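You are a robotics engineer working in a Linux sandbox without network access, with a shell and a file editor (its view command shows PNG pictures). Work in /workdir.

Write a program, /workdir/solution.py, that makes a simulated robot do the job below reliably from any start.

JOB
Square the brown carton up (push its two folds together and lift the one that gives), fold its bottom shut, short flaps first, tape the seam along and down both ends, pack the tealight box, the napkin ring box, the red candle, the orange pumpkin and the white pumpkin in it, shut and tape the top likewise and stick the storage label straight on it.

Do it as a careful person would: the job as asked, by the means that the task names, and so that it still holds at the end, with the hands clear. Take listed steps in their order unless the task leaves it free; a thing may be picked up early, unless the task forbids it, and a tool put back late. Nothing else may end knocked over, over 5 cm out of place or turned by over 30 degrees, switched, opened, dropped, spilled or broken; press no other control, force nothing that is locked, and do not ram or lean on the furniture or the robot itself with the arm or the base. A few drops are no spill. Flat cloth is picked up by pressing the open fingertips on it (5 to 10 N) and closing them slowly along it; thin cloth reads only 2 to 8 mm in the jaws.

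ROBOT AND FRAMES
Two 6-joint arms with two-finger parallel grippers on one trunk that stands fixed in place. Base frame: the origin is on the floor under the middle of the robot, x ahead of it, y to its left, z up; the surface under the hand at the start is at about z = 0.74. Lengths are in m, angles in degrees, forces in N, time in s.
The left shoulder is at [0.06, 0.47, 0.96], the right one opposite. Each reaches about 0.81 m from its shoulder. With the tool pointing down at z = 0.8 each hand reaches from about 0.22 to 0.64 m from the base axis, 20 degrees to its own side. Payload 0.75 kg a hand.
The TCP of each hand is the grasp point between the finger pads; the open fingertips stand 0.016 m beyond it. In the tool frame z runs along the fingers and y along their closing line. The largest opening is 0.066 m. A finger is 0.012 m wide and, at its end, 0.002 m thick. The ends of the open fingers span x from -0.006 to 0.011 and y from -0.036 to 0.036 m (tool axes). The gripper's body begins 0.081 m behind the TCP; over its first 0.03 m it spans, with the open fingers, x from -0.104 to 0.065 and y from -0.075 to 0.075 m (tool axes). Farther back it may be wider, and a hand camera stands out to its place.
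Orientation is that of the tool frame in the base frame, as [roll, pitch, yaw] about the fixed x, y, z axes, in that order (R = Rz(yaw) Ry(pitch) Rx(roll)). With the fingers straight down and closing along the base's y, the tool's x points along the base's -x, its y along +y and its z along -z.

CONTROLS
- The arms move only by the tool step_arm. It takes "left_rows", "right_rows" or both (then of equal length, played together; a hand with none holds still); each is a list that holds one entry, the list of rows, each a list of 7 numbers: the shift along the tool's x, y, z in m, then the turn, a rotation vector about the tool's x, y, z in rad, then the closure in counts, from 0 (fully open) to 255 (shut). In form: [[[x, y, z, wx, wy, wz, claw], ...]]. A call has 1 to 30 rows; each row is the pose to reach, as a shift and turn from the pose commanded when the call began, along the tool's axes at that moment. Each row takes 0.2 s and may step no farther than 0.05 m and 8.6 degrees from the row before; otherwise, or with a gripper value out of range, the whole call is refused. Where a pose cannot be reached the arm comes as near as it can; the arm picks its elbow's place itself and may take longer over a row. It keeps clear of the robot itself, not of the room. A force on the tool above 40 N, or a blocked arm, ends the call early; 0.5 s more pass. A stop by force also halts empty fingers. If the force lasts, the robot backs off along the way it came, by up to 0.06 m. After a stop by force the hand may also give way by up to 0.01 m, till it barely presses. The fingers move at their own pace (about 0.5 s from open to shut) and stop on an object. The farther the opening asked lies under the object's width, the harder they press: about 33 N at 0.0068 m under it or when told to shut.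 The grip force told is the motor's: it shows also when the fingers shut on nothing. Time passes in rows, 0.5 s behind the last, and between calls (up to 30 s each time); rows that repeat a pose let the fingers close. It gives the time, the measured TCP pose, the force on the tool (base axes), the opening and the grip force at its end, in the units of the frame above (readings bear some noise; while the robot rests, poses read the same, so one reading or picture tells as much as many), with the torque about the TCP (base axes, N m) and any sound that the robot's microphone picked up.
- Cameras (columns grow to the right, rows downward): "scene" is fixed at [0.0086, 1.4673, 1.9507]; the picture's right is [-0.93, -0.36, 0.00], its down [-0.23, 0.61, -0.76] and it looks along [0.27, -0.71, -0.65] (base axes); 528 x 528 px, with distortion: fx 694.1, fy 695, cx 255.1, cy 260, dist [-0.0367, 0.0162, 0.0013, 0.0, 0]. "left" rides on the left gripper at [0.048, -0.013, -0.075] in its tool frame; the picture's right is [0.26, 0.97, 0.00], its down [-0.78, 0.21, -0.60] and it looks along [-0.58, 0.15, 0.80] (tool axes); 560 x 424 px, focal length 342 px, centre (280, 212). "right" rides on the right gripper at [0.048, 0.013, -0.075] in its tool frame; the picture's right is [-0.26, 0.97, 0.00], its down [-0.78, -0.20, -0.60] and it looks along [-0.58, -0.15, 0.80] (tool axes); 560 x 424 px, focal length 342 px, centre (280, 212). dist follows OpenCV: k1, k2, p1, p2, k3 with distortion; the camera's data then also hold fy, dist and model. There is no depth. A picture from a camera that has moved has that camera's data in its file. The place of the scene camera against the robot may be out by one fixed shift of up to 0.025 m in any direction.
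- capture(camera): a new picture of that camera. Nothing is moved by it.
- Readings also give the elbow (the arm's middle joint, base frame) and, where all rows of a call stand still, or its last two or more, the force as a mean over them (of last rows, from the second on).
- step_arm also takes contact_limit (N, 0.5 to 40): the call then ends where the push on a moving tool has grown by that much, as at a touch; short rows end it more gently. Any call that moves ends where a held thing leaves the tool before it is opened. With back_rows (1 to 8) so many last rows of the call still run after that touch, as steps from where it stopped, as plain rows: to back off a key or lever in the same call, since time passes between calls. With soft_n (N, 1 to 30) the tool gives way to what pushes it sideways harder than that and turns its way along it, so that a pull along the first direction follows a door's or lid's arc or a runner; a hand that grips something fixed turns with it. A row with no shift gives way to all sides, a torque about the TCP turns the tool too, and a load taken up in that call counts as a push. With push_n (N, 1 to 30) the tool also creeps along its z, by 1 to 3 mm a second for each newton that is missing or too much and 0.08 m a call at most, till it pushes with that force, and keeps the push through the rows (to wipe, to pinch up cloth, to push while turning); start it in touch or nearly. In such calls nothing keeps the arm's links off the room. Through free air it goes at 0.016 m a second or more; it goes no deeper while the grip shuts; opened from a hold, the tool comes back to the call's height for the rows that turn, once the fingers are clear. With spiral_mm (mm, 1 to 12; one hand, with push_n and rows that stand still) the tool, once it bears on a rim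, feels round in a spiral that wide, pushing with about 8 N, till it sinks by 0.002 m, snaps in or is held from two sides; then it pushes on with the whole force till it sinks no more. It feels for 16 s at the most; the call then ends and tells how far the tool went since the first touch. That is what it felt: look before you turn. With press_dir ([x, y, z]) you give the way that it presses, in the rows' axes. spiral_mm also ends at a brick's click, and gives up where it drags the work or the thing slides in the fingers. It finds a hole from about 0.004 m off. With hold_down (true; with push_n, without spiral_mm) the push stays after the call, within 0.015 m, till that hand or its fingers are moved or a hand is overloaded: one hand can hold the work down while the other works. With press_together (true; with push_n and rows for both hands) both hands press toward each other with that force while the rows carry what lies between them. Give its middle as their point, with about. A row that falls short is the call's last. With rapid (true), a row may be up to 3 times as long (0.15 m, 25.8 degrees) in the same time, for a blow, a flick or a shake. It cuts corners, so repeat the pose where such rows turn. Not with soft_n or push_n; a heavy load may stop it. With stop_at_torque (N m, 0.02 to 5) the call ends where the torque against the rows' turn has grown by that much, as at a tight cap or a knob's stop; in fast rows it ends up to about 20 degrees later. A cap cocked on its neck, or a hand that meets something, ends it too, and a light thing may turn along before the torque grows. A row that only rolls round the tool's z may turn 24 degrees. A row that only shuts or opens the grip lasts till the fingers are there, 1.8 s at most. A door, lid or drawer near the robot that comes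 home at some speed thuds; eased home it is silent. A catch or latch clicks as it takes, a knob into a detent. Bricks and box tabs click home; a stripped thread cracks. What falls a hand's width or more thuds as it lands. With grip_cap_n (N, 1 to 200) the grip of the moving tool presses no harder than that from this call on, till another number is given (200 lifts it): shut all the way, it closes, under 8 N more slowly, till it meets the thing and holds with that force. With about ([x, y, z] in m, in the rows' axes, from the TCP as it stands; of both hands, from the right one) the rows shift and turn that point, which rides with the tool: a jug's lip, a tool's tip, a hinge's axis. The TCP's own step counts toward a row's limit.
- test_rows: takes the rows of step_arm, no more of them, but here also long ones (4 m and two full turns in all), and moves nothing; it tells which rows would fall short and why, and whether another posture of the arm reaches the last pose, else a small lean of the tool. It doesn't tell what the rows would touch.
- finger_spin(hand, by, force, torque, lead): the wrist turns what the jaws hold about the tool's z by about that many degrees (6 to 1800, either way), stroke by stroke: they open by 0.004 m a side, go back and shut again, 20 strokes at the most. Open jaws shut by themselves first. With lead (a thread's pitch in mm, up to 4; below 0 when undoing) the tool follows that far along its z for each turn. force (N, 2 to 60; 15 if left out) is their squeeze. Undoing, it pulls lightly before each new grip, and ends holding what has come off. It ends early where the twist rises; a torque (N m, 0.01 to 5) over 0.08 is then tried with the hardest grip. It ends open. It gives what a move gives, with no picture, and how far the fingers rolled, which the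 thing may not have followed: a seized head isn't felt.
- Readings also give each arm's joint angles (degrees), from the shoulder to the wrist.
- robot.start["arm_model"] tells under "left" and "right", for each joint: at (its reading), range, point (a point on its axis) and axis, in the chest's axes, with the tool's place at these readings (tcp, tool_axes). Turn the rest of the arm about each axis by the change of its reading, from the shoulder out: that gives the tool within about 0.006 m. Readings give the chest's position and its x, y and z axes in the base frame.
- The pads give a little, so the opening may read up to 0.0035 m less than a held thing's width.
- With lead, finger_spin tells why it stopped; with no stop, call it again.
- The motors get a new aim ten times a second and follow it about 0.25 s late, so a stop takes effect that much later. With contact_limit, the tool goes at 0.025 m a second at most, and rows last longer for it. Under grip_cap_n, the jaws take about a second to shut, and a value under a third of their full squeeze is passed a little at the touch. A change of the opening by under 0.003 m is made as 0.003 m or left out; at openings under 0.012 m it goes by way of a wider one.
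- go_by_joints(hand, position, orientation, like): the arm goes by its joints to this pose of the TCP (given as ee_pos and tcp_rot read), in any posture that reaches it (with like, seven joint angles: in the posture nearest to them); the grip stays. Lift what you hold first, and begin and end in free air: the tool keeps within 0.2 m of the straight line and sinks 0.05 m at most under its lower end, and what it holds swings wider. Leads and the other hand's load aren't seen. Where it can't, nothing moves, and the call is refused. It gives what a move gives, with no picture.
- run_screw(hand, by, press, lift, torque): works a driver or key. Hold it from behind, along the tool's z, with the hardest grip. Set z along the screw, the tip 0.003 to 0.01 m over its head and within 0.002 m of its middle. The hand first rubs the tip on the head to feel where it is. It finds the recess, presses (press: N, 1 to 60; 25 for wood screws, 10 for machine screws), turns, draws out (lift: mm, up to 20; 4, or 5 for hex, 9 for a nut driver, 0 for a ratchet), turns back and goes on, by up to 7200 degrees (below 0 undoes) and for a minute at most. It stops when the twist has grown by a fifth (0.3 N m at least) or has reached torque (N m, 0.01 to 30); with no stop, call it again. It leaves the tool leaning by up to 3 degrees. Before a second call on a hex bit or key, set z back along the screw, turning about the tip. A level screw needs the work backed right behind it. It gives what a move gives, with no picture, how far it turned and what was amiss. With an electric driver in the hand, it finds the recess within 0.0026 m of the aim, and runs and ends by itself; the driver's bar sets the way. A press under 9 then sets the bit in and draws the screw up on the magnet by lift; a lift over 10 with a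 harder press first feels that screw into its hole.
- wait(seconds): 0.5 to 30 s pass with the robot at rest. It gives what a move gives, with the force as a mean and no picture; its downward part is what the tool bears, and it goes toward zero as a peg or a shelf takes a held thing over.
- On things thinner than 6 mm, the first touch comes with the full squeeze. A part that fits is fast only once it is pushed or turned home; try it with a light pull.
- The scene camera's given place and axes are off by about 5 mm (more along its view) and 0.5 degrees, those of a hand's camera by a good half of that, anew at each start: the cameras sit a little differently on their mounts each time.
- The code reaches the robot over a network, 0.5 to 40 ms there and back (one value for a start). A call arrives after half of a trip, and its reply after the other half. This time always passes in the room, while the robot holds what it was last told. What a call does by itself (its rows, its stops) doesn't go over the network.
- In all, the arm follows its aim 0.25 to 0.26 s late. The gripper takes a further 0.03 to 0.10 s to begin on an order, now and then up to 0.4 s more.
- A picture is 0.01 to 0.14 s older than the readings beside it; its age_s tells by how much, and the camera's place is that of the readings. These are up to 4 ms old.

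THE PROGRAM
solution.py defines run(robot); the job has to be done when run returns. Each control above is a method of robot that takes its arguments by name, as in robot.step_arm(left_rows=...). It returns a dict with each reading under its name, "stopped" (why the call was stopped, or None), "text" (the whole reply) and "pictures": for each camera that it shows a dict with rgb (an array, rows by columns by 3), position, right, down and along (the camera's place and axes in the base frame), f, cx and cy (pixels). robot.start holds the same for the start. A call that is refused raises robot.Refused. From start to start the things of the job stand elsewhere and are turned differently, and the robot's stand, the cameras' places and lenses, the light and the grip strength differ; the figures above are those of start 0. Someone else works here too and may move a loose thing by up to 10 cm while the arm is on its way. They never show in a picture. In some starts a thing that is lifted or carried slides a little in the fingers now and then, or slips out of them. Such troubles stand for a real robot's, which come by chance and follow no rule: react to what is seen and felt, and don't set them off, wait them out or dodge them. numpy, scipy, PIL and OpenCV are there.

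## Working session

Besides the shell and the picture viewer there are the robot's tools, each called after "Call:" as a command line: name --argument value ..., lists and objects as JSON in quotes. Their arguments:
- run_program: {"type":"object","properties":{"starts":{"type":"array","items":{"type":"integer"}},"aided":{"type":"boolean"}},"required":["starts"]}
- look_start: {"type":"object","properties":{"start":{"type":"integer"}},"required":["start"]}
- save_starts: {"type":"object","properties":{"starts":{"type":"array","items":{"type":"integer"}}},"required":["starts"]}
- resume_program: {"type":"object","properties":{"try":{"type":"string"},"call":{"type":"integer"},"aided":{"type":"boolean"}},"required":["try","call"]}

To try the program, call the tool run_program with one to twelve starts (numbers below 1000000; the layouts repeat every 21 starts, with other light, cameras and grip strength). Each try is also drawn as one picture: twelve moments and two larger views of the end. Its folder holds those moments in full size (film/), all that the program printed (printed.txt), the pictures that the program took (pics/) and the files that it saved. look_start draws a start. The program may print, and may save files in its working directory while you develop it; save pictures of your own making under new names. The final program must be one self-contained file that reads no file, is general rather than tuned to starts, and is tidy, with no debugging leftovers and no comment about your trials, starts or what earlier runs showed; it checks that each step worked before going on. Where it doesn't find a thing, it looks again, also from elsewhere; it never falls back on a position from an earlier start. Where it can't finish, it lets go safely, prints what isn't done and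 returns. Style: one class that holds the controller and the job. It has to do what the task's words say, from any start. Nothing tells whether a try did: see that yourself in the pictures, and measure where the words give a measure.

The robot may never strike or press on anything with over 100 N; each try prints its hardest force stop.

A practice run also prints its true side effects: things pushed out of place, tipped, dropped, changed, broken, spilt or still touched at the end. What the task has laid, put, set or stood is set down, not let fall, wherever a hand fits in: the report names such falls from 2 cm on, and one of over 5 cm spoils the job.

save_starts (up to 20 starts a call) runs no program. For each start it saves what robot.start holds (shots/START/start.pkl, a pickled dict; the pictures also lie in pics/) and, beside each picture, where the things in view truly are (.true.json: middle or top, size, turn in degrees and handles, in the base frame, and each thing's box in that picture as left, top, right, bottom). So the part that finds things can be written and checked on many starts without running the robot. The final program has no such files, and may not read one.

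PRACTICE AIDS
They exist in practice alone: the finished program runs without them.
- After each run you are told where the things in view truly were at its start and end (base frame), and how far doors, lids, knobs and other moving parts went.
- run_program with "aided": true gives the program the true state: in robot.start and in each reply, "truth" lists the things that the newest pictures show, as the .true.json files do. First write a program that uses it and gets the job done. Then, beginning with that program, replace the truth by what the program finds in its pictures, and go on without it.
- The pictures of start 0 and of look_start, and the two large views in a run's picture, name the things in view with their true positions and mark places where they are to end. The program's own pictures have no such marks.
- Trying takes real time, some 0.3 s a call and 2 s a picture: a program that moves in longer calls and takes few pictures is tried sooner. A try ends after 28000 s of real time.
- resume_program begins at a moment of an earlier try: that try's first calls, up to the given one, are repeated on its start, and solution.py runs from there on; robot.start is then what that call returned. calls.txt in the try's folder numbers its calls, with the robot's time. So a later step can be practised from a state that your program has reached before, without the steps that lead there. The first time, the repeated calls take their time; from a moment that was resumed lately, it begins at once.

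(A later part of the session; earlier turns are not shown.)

```bash
cd /workdir && cat src/40_carton.py
```

```text
    # ---------------------------------------------------------------- the carton

    def see_carton(self, hands=HANDS, **doubts):
        """Look at the carton from two sides and bring its state up to date, also trying what a trouble may have made of it."""
        def best_of(states, **others):
            return max([self.fit_carton(views, state, **{**doubts, **others}) for state in states], key=lambda fit: fit[1])

        def moved(state, dx, dy, yaw):
            return altered(state, frame=pose(state.frame[:3, 3] + [dx, dy, 0], turn(Z, yaw) @ state.frame[:3, :3]))

        states, shifts = [self.carton, *self.guesses], np.linspace(-0.09, 0.09, 5)
        for bearings in ((-35, 25), (25, -25)):
            views = [self.view_of(hand, self.carton.frame[:3, 3] + 0.02 * Z, bearing, 50, 0.37) for hand, bearing in zip(hands, bearings)]
            carton, quality = best_of(states)
            for yaw in (0, 18, -18):
                if quality < (FAIR_FIT if yaw else GOOD_FIT):
                    carton, quality = best_of([carton, *[moved(*change, yaw) for change in itertools.product(states, shifts, shifts)]],
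                                              shift=0.018, yaw=8)
            for flap in np.eye(4) if self.troubles and np.any(doubts.get("flaps", 1)) else ():
                carton = best_of([carton, *[altered(carton, upper=np.where(flap, angle, carton.upper)) for angle in range(0, 100, 15)]],
                                 shift=0.002, yaw=0.5, flaps=1 + 5 * flap)[0]
            carton, quality = best_of([carton], shift=0.003, yaw=1)
            self.report_carton(carton, quality, views)
            if quality > FAIR_FIT:
                self.carton, self.guesses = carton, []
                return views
        raise Unfinished("the carton is not as it should be")

    def check_carton(self, *hands):
        """Make sure, from where the hands have got to, that the carton has not been moved meanwhile."""
        self.settle(*hands)
        views = [self.look(hand) for hand in hands]
        carton, quality = self.fit_carton(views, self.carton, 0.006, 1.5, 0, 2)
        self.say("check", hands, "q%.2f" % quality, (carton.frame - self.carton.frame)[:3, 3].round(3) * 1e3)
        if self.troubles < 2 and (quality < 0.15 or gap(carton.frame, self.carton.frame)[0] > 0.012):
            raise Unfinished("the carton is not where it was")

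    def lies(self):
        """Whether the carton lies on its side."""
        return self.carton.frame[2, 2] < 0.5

    def floor(self):
        """Frame on the table under the lower wall of the lying carton."""
        return self.carton.frame @ inverse(lying_carton(np.eye(4), self.carton.skew + 90).frame)

    @staticmethod
    def at_fold(floor, hand, point, lean=0):
        """Pose of a hand at a fold.

        The left bears on it with both fingertips; the right with one, while the other lies on top and sets its height.
        """
        rotation = turn(X, -24 - lean) @ aim(-Z, X) if hand == "left" else turn(X, 12 + lean) @ aim(-Z, Y)
        return floor @ at_tip(point, rotation, FOLD_TIP[hand])

    def plan_folds(self, floor):
        """Where along its folds the hands have most room to take the flat carton: that place, and their plans."""
        def reach_down(hand, along):
            return [self.at_fold(floor, hand, [along, FOLD[hand] - SIDE[hand] * 0.011, height]) for height in (0.1, 0)]

        found = []
        for along in (0, 0.02, -0.02, 0.04, -0.04):
            plans = {hand: self.best(hand, reach_down, [(hand, along * share)], self.room("table", "carton"), FOLD_JAWS[hand])
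                     for hand, share in zip(HANDS, (0.4, 1))}
            if all(plans.values()):
                found.append((min(0.008, *[plan.room for plan in plans.values()]) - abs(along) / 20, plans))
        return max(found, key=lambda entry: entry[0], default=(-1, None))

    def make_room(self):
        """Slide the flat carton a little if there is no room for the fingers beside its folds."""
        floor = self.floor()
        if self.plan_folds(floor)[0] > 0.001:
            return
        outline = block_points([-0.142, FOLD["right"], 0.01], [0.142, FOLD["left"], 0.01], 0.02)
        best = (-np.inf, None)
        for dx, dy, yaw in itertools.product((0, -0.03, 0.03), np.arange(-0.06, 0.061, 0.02), (0, -12, 12)):
            moved = floor @ pose([dx, dy - 0.085, 0], turn(Z, yaw)) @ pose([0, 0.085, 0])
            effort = (np.hypot(dx, dy) + abs(yaw) / 300) / 25
            if (0.008 - effort > best[0] and apply(moved, -0.085 * Y)[0] > self.table_edge + 0.1
                    and clearance(apply(moved, outline), self.room("table", "carton")) > 0.004):
                best = max(best, (self.plan_folds(moved)[0] - effort, moved), key=lambda entry: entry[0])
        if best[0] < self.plan_folds(floor)[0]:
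            return

        def slide(hand, lean):
            spot = np.array([0, -0.085 - 0.14 * SIDE[hand], 0.012])
            jaws = unit(np.cross(apply(inverse(floor), SHOULDER[hand]) - spot, Z))
            touch = at_tip(spot, turn(jaws, -lean) @ aim(-Z, jaws))
            return [pose(0.06 * Z) @ floor @ touch, floor @ touch, best[1] @ touch, pose(0.06 * Z) @ best[1] @ touch]

        paths = {hand: self.begin(hand, slide, [(hand, lean) for lean in (25, 40, 55)], self.room("table", "carton")).path
                 for hand in HANDS}
        for stage, force in ((1, 0), (1, 5), (2, 5), (2, 0), (3, 0)):
            self.move(0.04, pushes={hand: -force * Z for hand in HANDS}, **{hand: paths[hand][stage] for hand in HANDS})
        self.carton = lying_carton(best[1], 2)
        self.see_carton(skew=0, flaps=0)

    def square_up(self):
        """Push the folds together, lift the right one and bend the walls past square, so that they stay so."""
        self.see_carton(skew=3 + 5 * bool(self.guesses), flaps=0)
        opened = self.carton.skew + 90
        if opened > 70:
            return
        if opened < 8:
            self.make_room()
        floor = self.floor()
        plans = self.plan_folds(floor)[1]
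        if not plans:
            raise Unfinished("the carton's folds are out of reach")
        level = {hand: 0.003 for hand in HANDS}
        inward = np.clip(floor[1, 3] - 0.02, 0, 0.11)

        def place(hand, y, z, lean=0):
            return self.at_fold(floor, hand, [plans[hand].option[1], y, level[hand] + z], lean)

        def beside(out, left, right):
            fold = -0.12 * Y - turn(X, -opened * (opened > 8)) @ [0, 0.17, 0]
            return {"left": place("left", FOLD["left"] + out, left), "right": place("right", fold[1] - out, fold[2] + right)}

        def squeeze(force):
            return {hand: SIDE[hand] * force * floor[:3, 1] for hand in HANDS}

        def bend(force, *stations):
            paths = {hand: [] for hand in HANDS}
            for opening, tilt, corner in stations:
                corner -= np.interp(opening + tilt, [42, 90], [0, inward])
                left = corner * Y + turn(X, tilt) @ [0, 0.24, 0] + Z * min(0.005, tilt / 1000 - 0.003)
                right = corner * Y - turn(X, tilt - opening) @ [0, 0.171, 0] + 0.001 * Z
                paths["left"].append(place("left", *left[1:], tilt / 3))
                paths["right"].append(place("right", *right[1:], min(opening / 6, 7) + tilt * 0.95))
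            self.move(0.05, pushes=squeeze(force), **paths)
            off = np.linalg.norm(left - right) - np.linalg.norm((self.tip("left") - self.tip("right")) @ floor[:3, 1:3])
            self.st(f"bend {off * 1e3:.0f}")
            if force > 2 and abs(off) > 0.014:
                raise Unfinished("the carton's fold " + ("slips from the fingers" if off > 0 else "does not give"))

        for hand in HANDS:
            self.arms[hand].point, self.arms[hand].claw = FOLD_TIP[hand], closure(FOLD_JAWS[hand])
            self.travel(hand, plans[hand].posture)
        self.check_carton(*HANDS)
        self.guesses = [lying_carton(floor @ pose(-np.interp(angle, [10, 40], [0, inward]) * Y), angle) for angle in range(2, 90, 14)]
        self.move(0.08, exact=True, **beside(0.011, 0.014, 0.017))
        feeling = HANDS if opened < 8 else ["left"]
        self.feel(-Z, 0.04, *feeling)
        level.update({hand: self.tip(hand)[2] - floor[2, 3] for hand in feeling})
        self.say("level", level); self.st("felt")
        self.move(0.02, **beside(0.011, 0.002, 0.003))
        self.move(0.02, **beside(0.0, 0.002, 0.003))
        self.move(0.01, pushes=squeeze(4), **beside(0.0, -0.003, 0.003))
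        self.st("pinch")
        for force, opening in ((4, 9), (8, 9), (12, 9), (12, 13), (9, 20), (6, 30), (4, 42)):
            if opening > opened:
                bend(force, *[(opening, 0, -0.12)] * 2)
        bend(3, (max(55, opened), 0, -0.12), (max(62, opened), 10, -0.118), (70, 25, -0.11), (80, 32, -0.1))
        bend(3, (90, 40, -0.09), (105, 48, -0.07), (120, 54, -0.05), (132, 59, -0.034))
        self.pause(7)
        bend(1.5, (125, 50, -0.05), (115, 40, -0.07), (105, 25, -0.09))
        bend(0.5, (97, 10, -0.1), (88, 8, -0.1))
        self.move(0.05, pushes=squeeze(0), left=self.shifted("left", floor[:3, :3] @ [0, 0.05, 0.07]),
                  right=self.shifted("right", floor[:3, :3] @ [0, -0.08, 0.02]))
        self.claw(1, right=OPEN)
        self.carton = lying_carton(floor @ pose((0.01 - inward) * Y), 88)
        self.see_carton(skew=8, flaps=0)
        if abs(self.carton.skew) > 20:
            raise Unfinished("the carton does not stay square")

    def awkwardness(self, foot, *works):
        """How badly the carton stands on a place for clearing things and for the hands' reach, above all at some kinds of work."""
        beyond = [(np.linalg.norm(apply(foot, wrist) - SHOULDER[hand]) - 0.575) * (1 if kind in works else 0.1)
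                  for kind, (hand, wrist) in FAR_WRISTS.items()]
        beyond += [1.5 * (0.045 - clearance(apply(foot, FOOTPRINT), self.room("table", "carton"))),
                   max(self.table_edge + 0.115, 0.35) - foot[0, 3]]
        yaw = np.degrees(np.arctan2(foot[1, 0], foot[0, 0]))
        return np.linalg.norm([*np.maximum(beyond, 0), (yaw - 35) / 1000, *(WORK_PLACE - foot[:2, 3]) / 30])

    def work_place(self, *works):
        """The best place on the table for the carton to stand on."""
        def foot(place):
            return pose([*place[:2], TABLE], turn(Z, place[2]))

        best = np.array([*WORK_PLACE, 35])
        for step in (5, 3, 2, 1, 0.5):
            around = best + np.array(list(itertools.product((0, -step, step), repeat=3))) * [0.01, 0.01, 2]
            best = min(around, key=lambda place: self.awkwardness(foot(place), *works))
        self.say("work place", *best, self.awkwardness(foot(best), *works), "".join(w[0] for w in works))
        return foot(best)

    def arrange(self, work):
        """Move the standing carton if there is a clearly better place for a kind of work."""
        height = self.carton.frame[2, 3] - TABLE
        place = self.work_place(work)
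        gain = self.awkwardness(pose(-height * Z) @ self.carton.frame, work) - self.awkwardness(place, work)
        self.say("gain", work, gain)
        if gain > (0.008 if self.troubles else 0.03):
            if self.arms["right"].holds == GUN:
                self.return_gun()
            self.carry_carton([place @ pose(height * Z, turn(Z, yaw)) for yaw in (0, -4, -8)], (0, -0.025, -0.045), height + 0.012)
            self.see_carton(skew=1, flaps=2)

    def carry_carton(self, ends, asides=(0.02, 0.035, 0.05, 0.005), height=0.195):
        """Clamp the carton by its end walls and set it down in that one of some poses which leaves the hands most room.

        The fingertips meet the walls nearly end on, for only their pads grip card.
        """
        start = self.carton.frame
        higher = pose(max(0, TABLE + 0.088 - start[2, 3]) * Z)

        def way(end):
            lifted, over = [pose((TABLE + height - frame[2, 3]) * Z) @ frame for frame in (start, end)]
            return [start, lifted, blend(lifted, over, 0.5), over, pose(0.012 * Z) @ end, pose(-0.001 * Z) @ end]

        def clamp(hand, end, aside, roll, lean):
            wall = inverse(start) @ higher @ wall_frame(self.carton, 2 + int(SIDE[hand]))
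            touch = wall @ at_tip([CARD / 2, SIDE[hand] * aside, 0], turn(X, roll) @ turn(Y, lean) @ aim(-X, Y))
            return [start @ touch @ pose(-0.02 * Z), *[frame @ touch for frame in way(end)], end @ touch @ pose(-0.02 * Z)]

        def choices(hand, end, aside):
            return hand, clamp, list(itertools.product([hand], [end], [aside], range(-180, 180, 15), (9, -5))), self.room("carton")

        best, paths = (-0.02,), {}
        for rank, choice in enumerate(itertools.product(ends, asides)):
            if best[0] < 0.006 - rank / 8000:
                plans = [self.best(*choices(hand, *choice)) for hand in HANDS]
                best = max(best, (min(plan.room if plan else -1 for plan in plans) - rank / 8000, *choice), key=lambda entry: entry[0])
        if len(best) == 1:
            raise Unfinished("the hands have no room to carry the carton")
        end, frames = best[1], way(best[1])

        def squeeze(frame, force):
            return {hand: SIDE[hand] * force * frame[:3, 1] for hand in HANDS}

        for hand in HANDS:
            self.arms[hand].point, self.arms[hand].claw = TIP * Z, OPEN
            paths[hand] = self.begin(*choices(hand, *best[1:])).path
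        self.check_carton(*HANDS)
        self.move(0.04, **{hand: paths[hand][1] for hand in HANDS})
        self.guesses = [altered(self.carton, frame=end)]
        self.press(**squeeze(start, 5.5))
        for stage, frame in enumerate(frames[1:], 2):
            self.st("carry")
            if abs(np.linalg.norm(self.tip("left") - self.tip("right")) - 2 * HALF[1] - CARD) > 0.015:
                raise Unfinished("the carton is not between the hands")
            self.move(0.06, 30, pushes=squeeze(frame, 5.5), **{hand: paths[hand][stage] for hand in HANDS})
        self.carton = self.guesses.pop()
        self.press(**squeeze(end, 0))
        self.move(0.05, **{hand: paths[hand][-1] for hand in HANDS})
        self.st("down")

    def stand_up(self):
        """Stand the lying carton at the work place with its bottom up."""
        if self.troubles:
            self.see_carton(skew=8, flaps=0)
        if self.lies():
            place = self.work_place("folding", "taping")
            self.carry_carton([place @ pose((CREASE[0] + FLAP) * Z, turn(Z, yaw)) for yaw in (0, -3, -6, -9)])

    def lay_down(self):
        """Lay the carton on its side again, so that the left hand can take it by a flap."""
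        self.see_carton(skew=1, flaps=0)
        if self.lies():
            return
        self.arrange("folding")
        place, things = self.work_place(*FAR_WRISTS), self.room("table", "carton")
        outline = block_points([-0.07, -END, -CREASE[0] - FLAP], [-0.07, END, TOP], 0.02)
        ends = [pose([max(self.table_edge + 0.045, 0.3) + x, place[1, 3] + y, TABLE + HALF[0] + CARD / 2], turn(Z, yaw) @ turn(Y, -90))
                for x, y, yaw in itertools.product((0, 0.03), (0, 0.03, -0.03, 0.06), (16, 22, 28))]
        self.carry_carton([end for end in ends if clearance(apply(end, outline), things) > 0.008
                           and self.can(*self.ways_upright(pose(0.012 * X) @ end, place))])

    def ways_upright(self, start, place):
        """The choices for taking the lying carton by its uppermost flap and setting it on a place."""
        flap = flap_frame(carton_at(np.eye(4), self.carton.skew), 0, 0, -1)
        end = place @ pose(TOP * Z, turn(Y, 180))
        over = end @ pose([-0.04, 0, -0.06])
        frames = [start, pose(0.03 * Z) @ blend(start, over, 0.25), over, end @ pose([-0.004, 0, -0.008]), end]

        def pinch(along, slant, jaws):
            grip = flap @ at_tip([0, -along, FLAP - 0.022], turn(X, slant) @ aim(-Z, jaws * X))
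            return [start @ grip @ pose(-0.05 * Z), *[frame @ grip for frame in frames], end @ grip @ pose(-0.05 * Z)]

        spots = [(0, 30), (0.03, 33), (0.06, 33), (0.035, 42)]
        return "left", pinch, [(*spot, jaws) for spot in spots for jaws in (-1, 1)], self.room("carton")

    def set_upright(self):
        """Set the lying carton on its taped bottom."""
        self.see_carton(skew=0, flaps=0)
        if not self.lies():
            return
        place = self.work_place(*FAR_WRISTS)
        path = self.begin(*self.ways_upright(self.carton.frame, place)).path
        self.check_carton("left")
        self.guesses = [carton_at(place @ pose(TOP * Z), lower=(90, 90, 90, 90))]
        self.move(0.06, exact=True, left=path[1])
        self.claw(6, 22, left=SHUT)
        self.st("pinched")
        if self.arms["left"].width < 0.001:
            raise Unfinished("the fingers miss the carton's flap")
        for tool in path[2:-1]:
            self.move(0.06, 30, left=tool)
            self.st("upright")
        self.settle("left")
        self.carton = self.guesses.pop()
        self.claw(3, 200, left=OPEN)
        self.move(left=path[-1])
        self.see_carton(skew=1)

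    def fold_short_flaps(self):
        """Fold both short flaps at once, well past level, so that they stay nearly shut."""
        self.see_carton(skew=6)
        self.arrange("folding")
        square = carton_at(self.carton.frame @ pose(rotation=turn(Z, self.carton.skew / 2)))
        first = self.carton.upper[1::2].min()
        angles = [first - 12, *np.linspace(first, 121, 7)]

        def flap(hand, angle):
            return flap_frame(square, 2 + int(SIDE[hand]), angle)

        def fold(hand, flattest):
            path = [at_tip(apply(flap(hand, angle), [np.interp(angle, [60, 110], [0.003, 0.0055]), 0, np.interp(angle, [60, 133], [0.06, 0.045])]),
                           flap(hand, 0)[:3, :3] @ turn(Y, np.interp(angle, [95 - flattest, 60, 90, 133], [flattest, 35, 30, 22])) @ aim(-Z, -Y))
                    for angle in angles]
            return [path[0] @ pose(-0.015 * Z), *path, pose(0.1 * Z) @ path[-1] @ pose(rotation=turn(Y, -15))]

        paths = {}
        for hand in HANDS:
            self.arms[hand].point, self.arms[hand].claw = TIP * Z, OPEN
            paths[hand] = self.begin(hand, fold, [(hand, 82), (hand, 76)]).path
        self.check_carton(*HANDS)
        self.move(0.08, exact=True, **{hand: paths[hand][1] for hand in HANDS})
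        for stage, angle in enumerate(angles[1:], 2):
            self.move(0.045, pushes={hand: -min((angle - first) / 9, 4) * flap(hand, angle)[:3, 0] for hand in HANDS},
                      **{hand: paths[hand][stage] for hand in HANDS})
            self.st(f"short {angle:.0f}")
        self.pause(9)
        self.move(0.08, pushes={hand: 0 * Z for hand in HANDS}, **{hand: paths[hand][-1] for hand in HANDS})
        self.carton = carton_at(square.frame, 0, (0, 78, 0, 78), self.carton.lower)
        self.see_carton(flaps=(3, 10, 3, 10))
        if self.carton.upper[1::2].min() < 65:
            raise Unfinished("the short flaps do not stay down")

    def fold_long_flaps(self):
        """Hold the short flaps down with one hand and fold the long ones over them by pressing on their corners."""
        carton = self.carton

        def wedge(lean):
            return [carton.frame @ at_tip([x, 0, CREASE[1] + z], turn(X, lean) @ turn(Y, tilt) @ aim(-Z, Y))
                    for x, z, tilt in ((-0.03, 0.125, -35), (0.002, 0.06, -18), (0.002, 0.03, -12), (0.002, -0.015, -10))]

        def on_corner(hand, side, skew, angle, above=0.0):
            end, aside = -SIDE[hand], -0.002 * side
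            corner = apply(inverse(carton.frame) @ flap_frame(carton, side, angle), FLAP * Z) + [aside, 0.118 * end, above + 0.002]
            return carton.frame @ at_tip(corner, turn(Z, skew) @ turn(X, 18 * end) @ aim(-end * Y, -end * Z), FINGER_BACK * [1, end, 1])

        def press(hand, side, skew):
            first = carton.upper[side]
            path = [on_corner(hand, side, skew, *stage) for stage in ((first, 0.04), (first,), (60,), (89,), (70,), (55,), (55, 0.035))]
            return [*path, path[-1] @ pose(-0.07 * Z)]

        def prepare(hand, side):
            self.arms[hand].claw, self.arms[hand].point = 250, FINGER_BACK * [1, -SIDE[hand], 1]
            plans[hand] = self.begin(hand, press, [(hand, side, skew) for skew in (0, -15, 15, -30, 30)], self.room("carton"), 0)
            self.move(0.08, exact=True, **{hand: on_corner(*plans[hand].option, carton.upper[side], 0.008)})

        def fold(hand, *angles):
            side = plans[hand].option[1]
            for angle in [angle for angle in angles if angle > carton.upper[side] - 8]:
                short = (self.tool(hand) - self.goal(hand))[2, 3]
                force = np.clip(200 * short - self.arms[hand].push[2], 4, 9) + 3 * (angle > 85) if angle > 30 else 5
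                self.move(0.035, pushes={hand: -force * Z}, **{hand: on_corner(*plans[hand].option, angle)})
                carton.upper[side] = angle
                self.st(f"long {angle} {force:.1f}")

        def leave(hand):
            self.move(0.06, pushes={hand: 0 * Z}, **{hand: plans[hand].path[-4:-2]})
            self.move(**{hand: plans[hand].path[-2:]})

        leans, plans = [(lean,) for lean in (0, 4, -4)], {}
        second = "right" if self.best("right", wedge, leans, ()) else "left"
        first = OTHER[second]
        hold = self.begin(second, wedge, leans).path
        self.check_carton(second)
        prepare(first, 0)
        self.move(0.08, exact=True, **{second: hold[1:3]})
        self.move(0.04, **{second: hold[3]})
        fold(first, 0, 15, 30, 45)
        self.move(0.08, **{second: hold[2::-1]})
        fold(first, 56, 67, 78, 89)
        prepare(second, 2)
        fold(second, 0, 15, 30, 36)
        leave(first)
        fold(second, 45, 56, 67, 78, 89)
        self.pause(14)
        leave(second)
        for arm in self.arms.values():
            arm.point, arm.claw = TIP * Z, OPEN
        carton.upper[:] = 52, 88, 52, 88
        self.see_carton(skew=1, flaps=(10, 2, 10, 2))
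        if self.carton.upper[::2].min() < 35:
            raise Unfinished("the long flaps do not stay folded")
```

```bash
cd /workdir && cat src/50_tape.py src/90_job.py
```

```text
    # ---------------------------------------------------------------- taping

    @staticmethod
    def gun_lift(place, grip, last, swivel, first):
        """Tool poses that take the gun off the table, rolled on edge first so that its weight cannot twist it in the pads."""
        edge = pose([ROLLER[0], -0.04, -0.029])
        rolled = [place @ edge @ pose(rotation=turn(Z, yaw) @ turn(X, roll)) @ inverse(edge) @ grip
                  for yaw, roll in np.linspace((0, first), (swivel, last), 4)]
        return [*rolled, pose(0.16 * Z) @ rolled[-1]]

    def at_roller(self, y, z, lean=0, pitch=0):
        """Pose of the right hand from which the gun hangs with its roller at a place in the plane of the seam."""
        rotation = turn(Y, pitch) @ turn(X, -lean) @ np.column_stack([-Z, -Y, -X])
        return self.carton.frame @ at_tip([0, y, z], rotation, ROLLER) @ inverse(self.arms["right"].grip)

    def hang_gun(self, grip):
        """Note how the gun sits in the right hand."""
        arm = self.arms["right"]
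        arm.grip, arm.load, arm.point = grip, (GUN_MASS, apply(grip, GUN_MIDDLE)), apply(grip, ROLLER)

    def fetch_gun(self):
        """Take the gun by its handle, with the fingers slid right up to the roll, where its weight twists it least."""
        arm = self.arms["right"]

        def lift(*turns):
            return self.gun_lift(place, GUN_GRIP, *turns)[1:]

        def take(last, swivel, first):
            grip = self.things[GUN] @ pose(rotation=turn(X, first)) @ GUN_GRIP
            short, beyond = (pose(far * self.things[GUN][:3, 0]) @ grip for far in (-0.011, 0.007))
            return [short @ pose(-0.07 * Z), short, beyond, *self.gun_lift(self.things[GUN], GUN_GRIP, last, swivel, first)[1:]]

        arm.claw, arm.point = OPEN, TIP * Z
        plan = self.come_to("right", GUN, lambda: self.begin("right", take, GUN_TURNS, self.room(GUN)))
        self.move(0.06, exact=True, right=plan.path[1])
        self.claw(3, 200, right=closure(0.027))
        self.move(0.03, right=plan.path[2])
        place = self.things[GUN]
        if self.gun_place is None:
            self.gun_place = place
        self.grasp("right", GUN, 200)
        self.gun_out = True
        self.hang_gun(inverse(GUN_GRIP))
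        turns = [turns for turns in GUN_TURNS if turns[2] == plan.option[2]]
        self.move(0.06, 30, right=self.plan("right", lift, turns, self.room("table"), arm.width, onward=True).path)
        self.report_gun()

    def return_gun(self):
        """Lay the gun where it was first taken from."""
        arm = self.arms["right"]

        def lay(*turns):
            return self.gun_lift(pose(0.001 * Z) @ self.gun_place, inverse(arm.grip), *turns)[::-1]

        path = self.begin("right", lay, GUN_TURNS, self.room("table"), arm.width).path
        self.move(0.08, exact=True, right=blend(*path[:2], 0.9))
        self.report_gun()
        self.move(0.04, 30, right=path[1:])
        self.release("right", 0.03)
        self.move(0.05, right=self.shifted("right", -0.008 * self.gun_place[:3, 0]))
        arm.claw = OPEN
        self.move(right=self.goal("right") @ pose(-0.07 * Z))
        self.locate("right", GUN)
        self.say("gun back", gap(self.things[GUN] @ pose(GUN_MIDDLE), self.gun_place @ pose(GUN_MIDDLE)))
        if np.greater(gap(self.things[GUN] @ pose(GUN_MIDDLE), self.gun_place @ pose(GUN_MIDDLE)), (0.025, 15)).any():
            raise Unfinished("the tape gun is not back in its place")
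        self.gun_out = False

    def measure_gun(self):
        """Show the gun to the left camera, to learn just how it hangs in the right hand; tell whether it hangs well."""
        self.rest("right")
        tool, grip = self.tool("right"), self.arms["right"].grip
        views = [self.view_of("left", apply(tool @ grip, 0.1 * X), bearing, 15, 0.33) for bearing in (-25, 15)]
        fits = []
        for twist in (0, 12, -12, 24, 36, 48, 60):
            fits.append(self.fit_thing(GUN, views, tool @ pose(rotation=turn(Y, -twist)) @ grip, (0.006, 0.002, 0.005, 0.03, 0.07, 0.02)))
            frame, quality = max(fits, key=lambda fit: fit[1])
            if quality > GOOD_FIT:
                break
        self.report_gun(frame, quality, views)
        if quality > 0.15:
            self.hang_gun(inverse(self.tool("right")) @ frame)
        return quality > 0.25 and np.less(gap(frame @ GUN_GRIP, tool), (0.015, 10)).all()

    def ready_gun(self):
        """Have the gun hang well in the right hand, putting it down and taking it anew if it does not."""
        for _ in range(3):
            if not self.arms["right"].holds:
                self.fetch_gun()
            if self.measure_gun():
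                return
            self.return_gun()
        raise Unfinished("the tape gun does not hang as it should")

    def tape_seam(self):
        """Lay the tape up one end, along the seam and down the other end, while the left hand holds the flaps shut.

        At the ends the gun lies as flat as there is room for, since a press across it would pry it from the pads.
        """
        if self.troubles:
            self.see_carton(("left", "left"), skew=0.5, flaps=(5, 1, 5, 1))
        self.arrange("taping")
        self.ready_gun()
        self.see_carton(("left", "left"), skew=0.5, flaps=(5, 1, 5, 1))
        box = self.carton.frame
        over, beside = TOP + ROLLER_RADIUS + 0.01, END + ROLLER_RADIUS

        def up(flattest):
            leans = -np.minimum(np.interp(box[2, 3] + END_SPOTS - TABLE, [0.072, 0.095], [64, 76]), flattest)
            return [self.at_roller(-beside - 0.04, 0.06, leans[0]), self.at_roller(-beside - 0.012, END_SPOTS[0], leans[0]),
                    *[self.at_roller(-beside, z, lean) for z, lean in zip(END_SPOTS, leans)],
                    self.at_roller(-beside - 0.012, over, leans[-1]), self.at_roller(-beside, over)]

        def roll(high, fall, pitch):
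            return [*first, self.at_roller(0, over - 0.01), self.at_roller(SEAM[1], over), self.at_roller(beside + 0.015, over, 25),
                    self.at_roller(beside + 0.012, TOP, high, pitch),
                    *[self.at_roller(beside, z, lean, pitch) for z, lean in zip(END_SPOTS[::-1], np.linspace(high, high - fall, 3))]]

        def bear(x, y, bearing, lean):
            return [box @ at_tip([x, y, TOP + z], turn(Z, bearing) @ turn(Y, lean) @ aim(-Z, -Y)) for z in (0.072 if x == 0 else 0.03, 0.005)]

        def hold(path):
            self.move(exact=True, left=path[0])
            self.move(0.03, left=path[1])
            self.press(left=-10 * Z)
            self.st("hold")
            if abs(self.tip("left")[2] - box[2, 3] - TOP - 0.004) > 0.008:
                raise Unfinished("the flaps do not close under the left hand")

        solids = self.room("carton", "table")
        first = self.plan("right", up, [(76,), (65,), (45,), (0,)], solids, 0.022).path
        path = self.begin("right", roll, list(itertools.product((80, 76, 70, 62, 54, 46), (0, 5, 10, 15, 20), (0, 15))), solids, 0.022).path
        self.arms["left"].claw, self.arms["left"].point = OPEN, TIP * Z
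        straddle = self.begin("left", bear, [(0, 0.06, 90, lean) for lean in (40, 30, 50)]).path
        self.check_carton("left")
        hold(straddle)
        if self.bare[:4].any():
            self.move(0.06, exact=True, right=path[1])
            self.tape_end(path[2:5], box[:3, 1])
        self.move(0.05, 30, right=path[5:7])
        self.lay_tape(SEAM[0], -0.01)
        swept = sum([self.arm_solids("right", q) for q in self.follow("right", self.arms["right"].goal, path[7:])[::3]], [])
        self.move(0.06, pushes={"left": 0 * Z}, left=self.shifted("left", 0.025 * Z))
        self.arms["left"].claw = closure(0.03)
        hold(self.plan("left", bear, list(itertools.product([0.06], (0.05, 0.08), (45, 30, 15), (50, 60))), swept, 0.03, onward=True).path)
        self.lay_tape(-0.01, SEAM[1])
        self.move(0.05, pushes={"right": 0 * Z}, right=[path[8]] * 2)
        if self.bare[-4:].any():
            self.move(0.05, 30, right=path[9:11])
            self.tape_end(path[11:], -box[:3, 1])
            clear = [self.shifted("right", far * box[:3, 1]) for far in (0, 0.004, 0.008, 0.012)]
            self.move(0.04, right=[tool for tool in clear if self.postures("right", tool, 0.01)])
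        self.move(0.06, pushes={"left": 0 * Z}, left=self.shifted("left", 0.05 * Z))
        self.carton.upper[:], self.taped = 90, True
        self.st("off", "")
        self.draw_in_gun()
        self.report_gun()

    def tape_shade(self, view, spot, facing):
        """How much yellower than the card beside it a spot of the seam shows in a view; not a number where it does not show."""
        box, shades = self.carton.frame, []
        for across in ((-0.015, -0.008, 0.008, 0.015), (-0.05, -0.038, 0.038, 0.05)):
            points = apply(box, [spot + x * X + far * np.cross(X, facing) for x in across for far in (-0.003, 0, 0.003)])
            pixels = project(view, points)[0].T[::-1]
            shown = ndimage.map_coordinates(view.clear, pixels, order=0) & (unit(view.frame[:3, 3] - points) @ box[:3, :3] @ facing > 0.3)
            green, blue = (ndimage.map_coordinates(view.rgb[..., k] + 6.0, pixels[:, shown], order=1) for k in (1, 2))
            shades.append(np.median(np.log(green / blue)) if shown.sum() > 3 else np.nan)
        return shades[0] - shades[1]

    def bare_spots(self):
        """Look along the seam and at both ends; tell for each spot of the tape's way whether it is bare."""
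        views = self.see_carton(skew=0.5, flaps=(4, 0, 4, 0))
        for hand, bearing in zip(HANDS, (0, 55)):
            views.append(self.view_of(hand, apply(self.carton.frame, [0, -SIDE[hand] * END, 0.04]), bearing, 42, 0.27))
        shades = np.array([[self.tape_shade(view, *spot) for spot in TAPE_SPOTS] for view in views])
        for row in shades: self.say("tape", " ".join("  ." if np.isnan(x) else "%3d" % (100 * x) for x in row))
        return np.fmax.reduce(shades) < 0.15

    def check_tape(self):
        """See that the flaps stay shut and that the tape runs along the seam and down both ends."""
        self.taped = False
        self.bare = self.bare_spots()
        if self.carton.upper.min() < 80 or self.bare[1:-1].any() or (self.bare.any() and self.troubles < 2):
            raise Unfinished("the tape does not cover the seam and both ends")
        self.bare[:] = True

    def draw_in_gun(self):
        """Tuck the gun in with wrist and elbow, where there is room for that, so that the shoulder can raise it."""
        arm = self.arms["right"]
        if not self.stalls("right", arm.goal):
            return
        self.rest("left")
        bearing, reach, _, *wrist = np.degrees(arm.goal)

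        def tucked(bearing, reach, bend):
            return np.radians([bearing, reach, bend, 85, -102, np.clip(reach + bend - 258, -168, -120)])

        def strain(choice):
            q = tucked(choice[0], reach, choice[1])
            return (max(weight_torques("right", q, arm.load)[1], MOST_LIFT - 0.3) + (abs(choice[0] - bearing) + choice[1]) / 1000
                    + 50 * max(0, 0.02 - self.margin("right", q, self.room(), arm.width)))

        free, bend = min(itertools.product(np.linspace(bearing, 0, 10), range(20, 90, 4)), key=strain)
        self.say("tuck", bearing, reach, free, bend, strain((free, bend)))
        self.swing(right=[np.radians([bearing, reach, 20, *wrist]), tucked(bearing, reach, 20), tucked(free, reach, 20),
                          tucked(free, reach, bend), tucked(free, 15, bend + 45)])

    def tape_end(self, stations, inward):
        """Press the tape onto an end wall spot by spot, harder and harder till it is heard to take or the jaws give."""
        arm = self.arms["right"]
        for tool in stations:
            self.heard, width = "", arm.width
            self.move(0.04, 30, right=pose(-self.roller_miss(0.03)[2] * Z) @ tool)
            for force in np.arange(2.0, 6.1, 0.5):
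                if "rip" in self.heard or arm.width > width + 0.001:
                    break
                self.press(right=force * inward)
                self.report_gun(tag=force)
            self.press(right=0 * inward)

    def roller_miss(self, most):
        """How far the roller is from where it is meant to be, in the carton's axes."""
        miss = (self.tip("right") - apply(self.goal("right"), self.arms["right"].point)) @ self.carton.frame[:3, :3]
        if np.linalg.norm(miss) > most:
            raise Unfinished("the roller runs off its way")
        return miss

    def set_roller(self, y):
        """Set the roller lightly on the seam; the touch teaches just how low it hangs in the hand."""
        arm = self.arms["right"]
        if arm.push.any():
            self.move(0.05, pushes={"right": 0 * Z}, right=[self.shifted("right", 0.008 * Z)] * 2)
        self.move(0.05, exact=True, right=self.at_roller(y, TOP + ROLLER_RADIUS + 0.01))
        self.move(0.02, pushes={"right": -3.7 * Z}, right=[self.at_roller(y, TOP + ROLLER_RADIUS)] * 3)
        self.report_gun(tag="set")
        tool = self.tool("right")
        self.hang_gun(inverse(tool) @ pose(-(0.001 + self.roller_miss(0.02)[2]) * Z) @ tool @ arm.grip)

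    def lay_tape(self, start, end):
        """Roll the tape on along a stretch of the seam, and again harder unless it was heard coming off the roll all the way."""
        for harder in (1, 1.25):
            self.heard = ""
            if harder > 1 or not self.arms["right"].push.any():
                self.set_roller(start)
            if self.roll_along(start, end, harder * TOP_PRESS) < 0.045 or not self.bare[3:-3].any():
                return
        raise Unfinished("no tape comes off the roll")

    def roll_along(self, start, end, press):
        """Roll along the seam, pulling as hard as the roller drags; gives the longest stretch without a sound of tape."""
        rips, pull = [start], 0.5
        for y in [*np.arange(start, end, 0.006), *[end] * 3]:
            self.move(0.04, pushes={"right": self.carton.frame[:3, :3] @ [0, pull, -press]},
                      right=[self.at_roller(y, TOP + ROLLER_RADIUS)] * 2)
            if abs(y) > 0.1: self.report_gun(tag=round(pull, 1))
            ahead = self.roller_miss(0.025)[1]
            pull = np.clip(pull - 100 * ahead, 0, 2)
            if "rip" in self.heard:
                rips.append(y + ahead)
            self.heard = ""
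            if y + ahead > end - 0.0015 or rips[-1] > SEAM[1] - 0.015:
                break
        self.say("rips", (np.sort(rips) * 1e3).round())
        return np.diff([*rips, end]).max()

    # ---------------------------------------------------------------- the job

    def take_stock(self, views=None):
        """Calibrate the arms and find everything on the table."""
        views = views or self.survey()
        self.balance_colours(views)
        self.table_edge = self.find_table_edge(views)
        carton, quality = self.fit_carton(views, lying_carton(self.spot_flat_carton(views), 2), 0.004, 1, 0, 0)
        self.report_carton(carton, quality, [])
        self.carton, self.things = carton, {}
        for name in [name for name in (GUN, LABEL, *ITEMS) if not self.recognise(name, views)]:
            self.locate("left" if name in ITEMS else "right", name)
        self.fixtures.append(block(self.things[LABEL], [-0.034, -0.061, -0.075], [0.086, 0.061, 0]))

    def seal(self):
        """Tape the seam, put the gun back and check the tape."""
        if not self.taped:
            self.tape_seam()
        if self.gun_out:
            if not self.arms["right"].holds:
                self.fetch_gun()
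            self.return_gun()
        self.check_tape()

    def back_off(self, hand):
        """Draw a hand away from whatever it is close to."""
        arm = self.arms[hand]
        solids = self.room() + self.arm_solids(OTHER[hand])
        for _ in range(3):
            if self.margin(hand, arm.goal, solids, arm.width) > 0.02:
                return
            ways = [-self.goal(hand)[:3, 2], *[unit(way) for way in itertools.product((0, -1, 1), (0, -1, 1), (1, 0)) if any(way)]]
            chains = [self.follow(hand, arm.goal, [self.shifted(hand, far * way) for far in np.linspace(0.008, 0.048, 6)]) for way in ways]
            self.play({hand: max(filter(None, chains), default=[arm.goal],
                                 key=lambda chain: sum(self.margin(hand, q, solids, arm.width) for q in chain))})

    def recover(self):
        """After a trouble: stop pushing, note what has left the hands, and bring them to rest."""
        self.relax()
        self.pause(3)
        for hand, arm in self.arms.items():
            if arm.holds and arm.width < HELD_WIDTH.get(arm.holds, ITEM_WIDTH)[0]:
                self.release(hand)
            elif not arm.holds and arm.claw == SHUT:
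                self.claw(3, 200, **{hand: closure(0.03)})
        for hand in HANDS:
            self.back_off(hand)
        self.rest("left")
        self.draw_in_gun()
        self.rest("right")

    def attempt(self, step, *details):
        """Do a step, beginning it anew after a trouble; tell whether it got done."""
        for self.troubles in range(TRIES):
            try:
                if self.troubles:
                    self.recover()
                step(*details)
                return True
            except (Unfinished, self.robot.Refused) as trouble:
                self.complain(trouble)
        return False

    def complain(self, trouble):
        print(f"Trouble: {trouble}.")

    def let_go(self):
        """Set down what the hands still hold, and bring them to rest."""
        self.recover()
        if self.arms["right"].holds == GUN:
            self.return_gun()
        for hand, arm in self.arms.items():
            if arm.holds:
                self.set_down(hand)
        self.rest(*HANDS)

    def work(self):
        def shut(end):
            return [(f"fold the {end}'s short flaps", self.fold_short_flaps), (f"fold the {end}'s long flaps", self.fold_long_flaps),
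                    (f"tape the {end} and put the gun back", self.seal)]

        steps = [("find the things", self.take_stock), ("clear the way", self.clear_way), ("square the carton up", self.square_up),
                 ("stand it bottom up", self.stand_up), *shut("bottom"), ("lay it down", self.lay_down), ("set it upright", self.set_upright),
                 *[(f"pack the {name}", self.pack, name) for name in ITEMS], *shut("top"), ("stick the label on", self.stick_label),
                 ("bring the hands clear", self.rest, *HANDS)]
        while steps and self.attempt(*steps[0][1:]):
            steps.pop(0)
        if steps:
            self.attempt(self.let_go)
            print("Not done: " + "; ".join(step[0] for step in steps) + ".")
        else:
            print("The carton is packed, taped and labelled.")


def run(robot):
    CartonPacker(robot).work()
```

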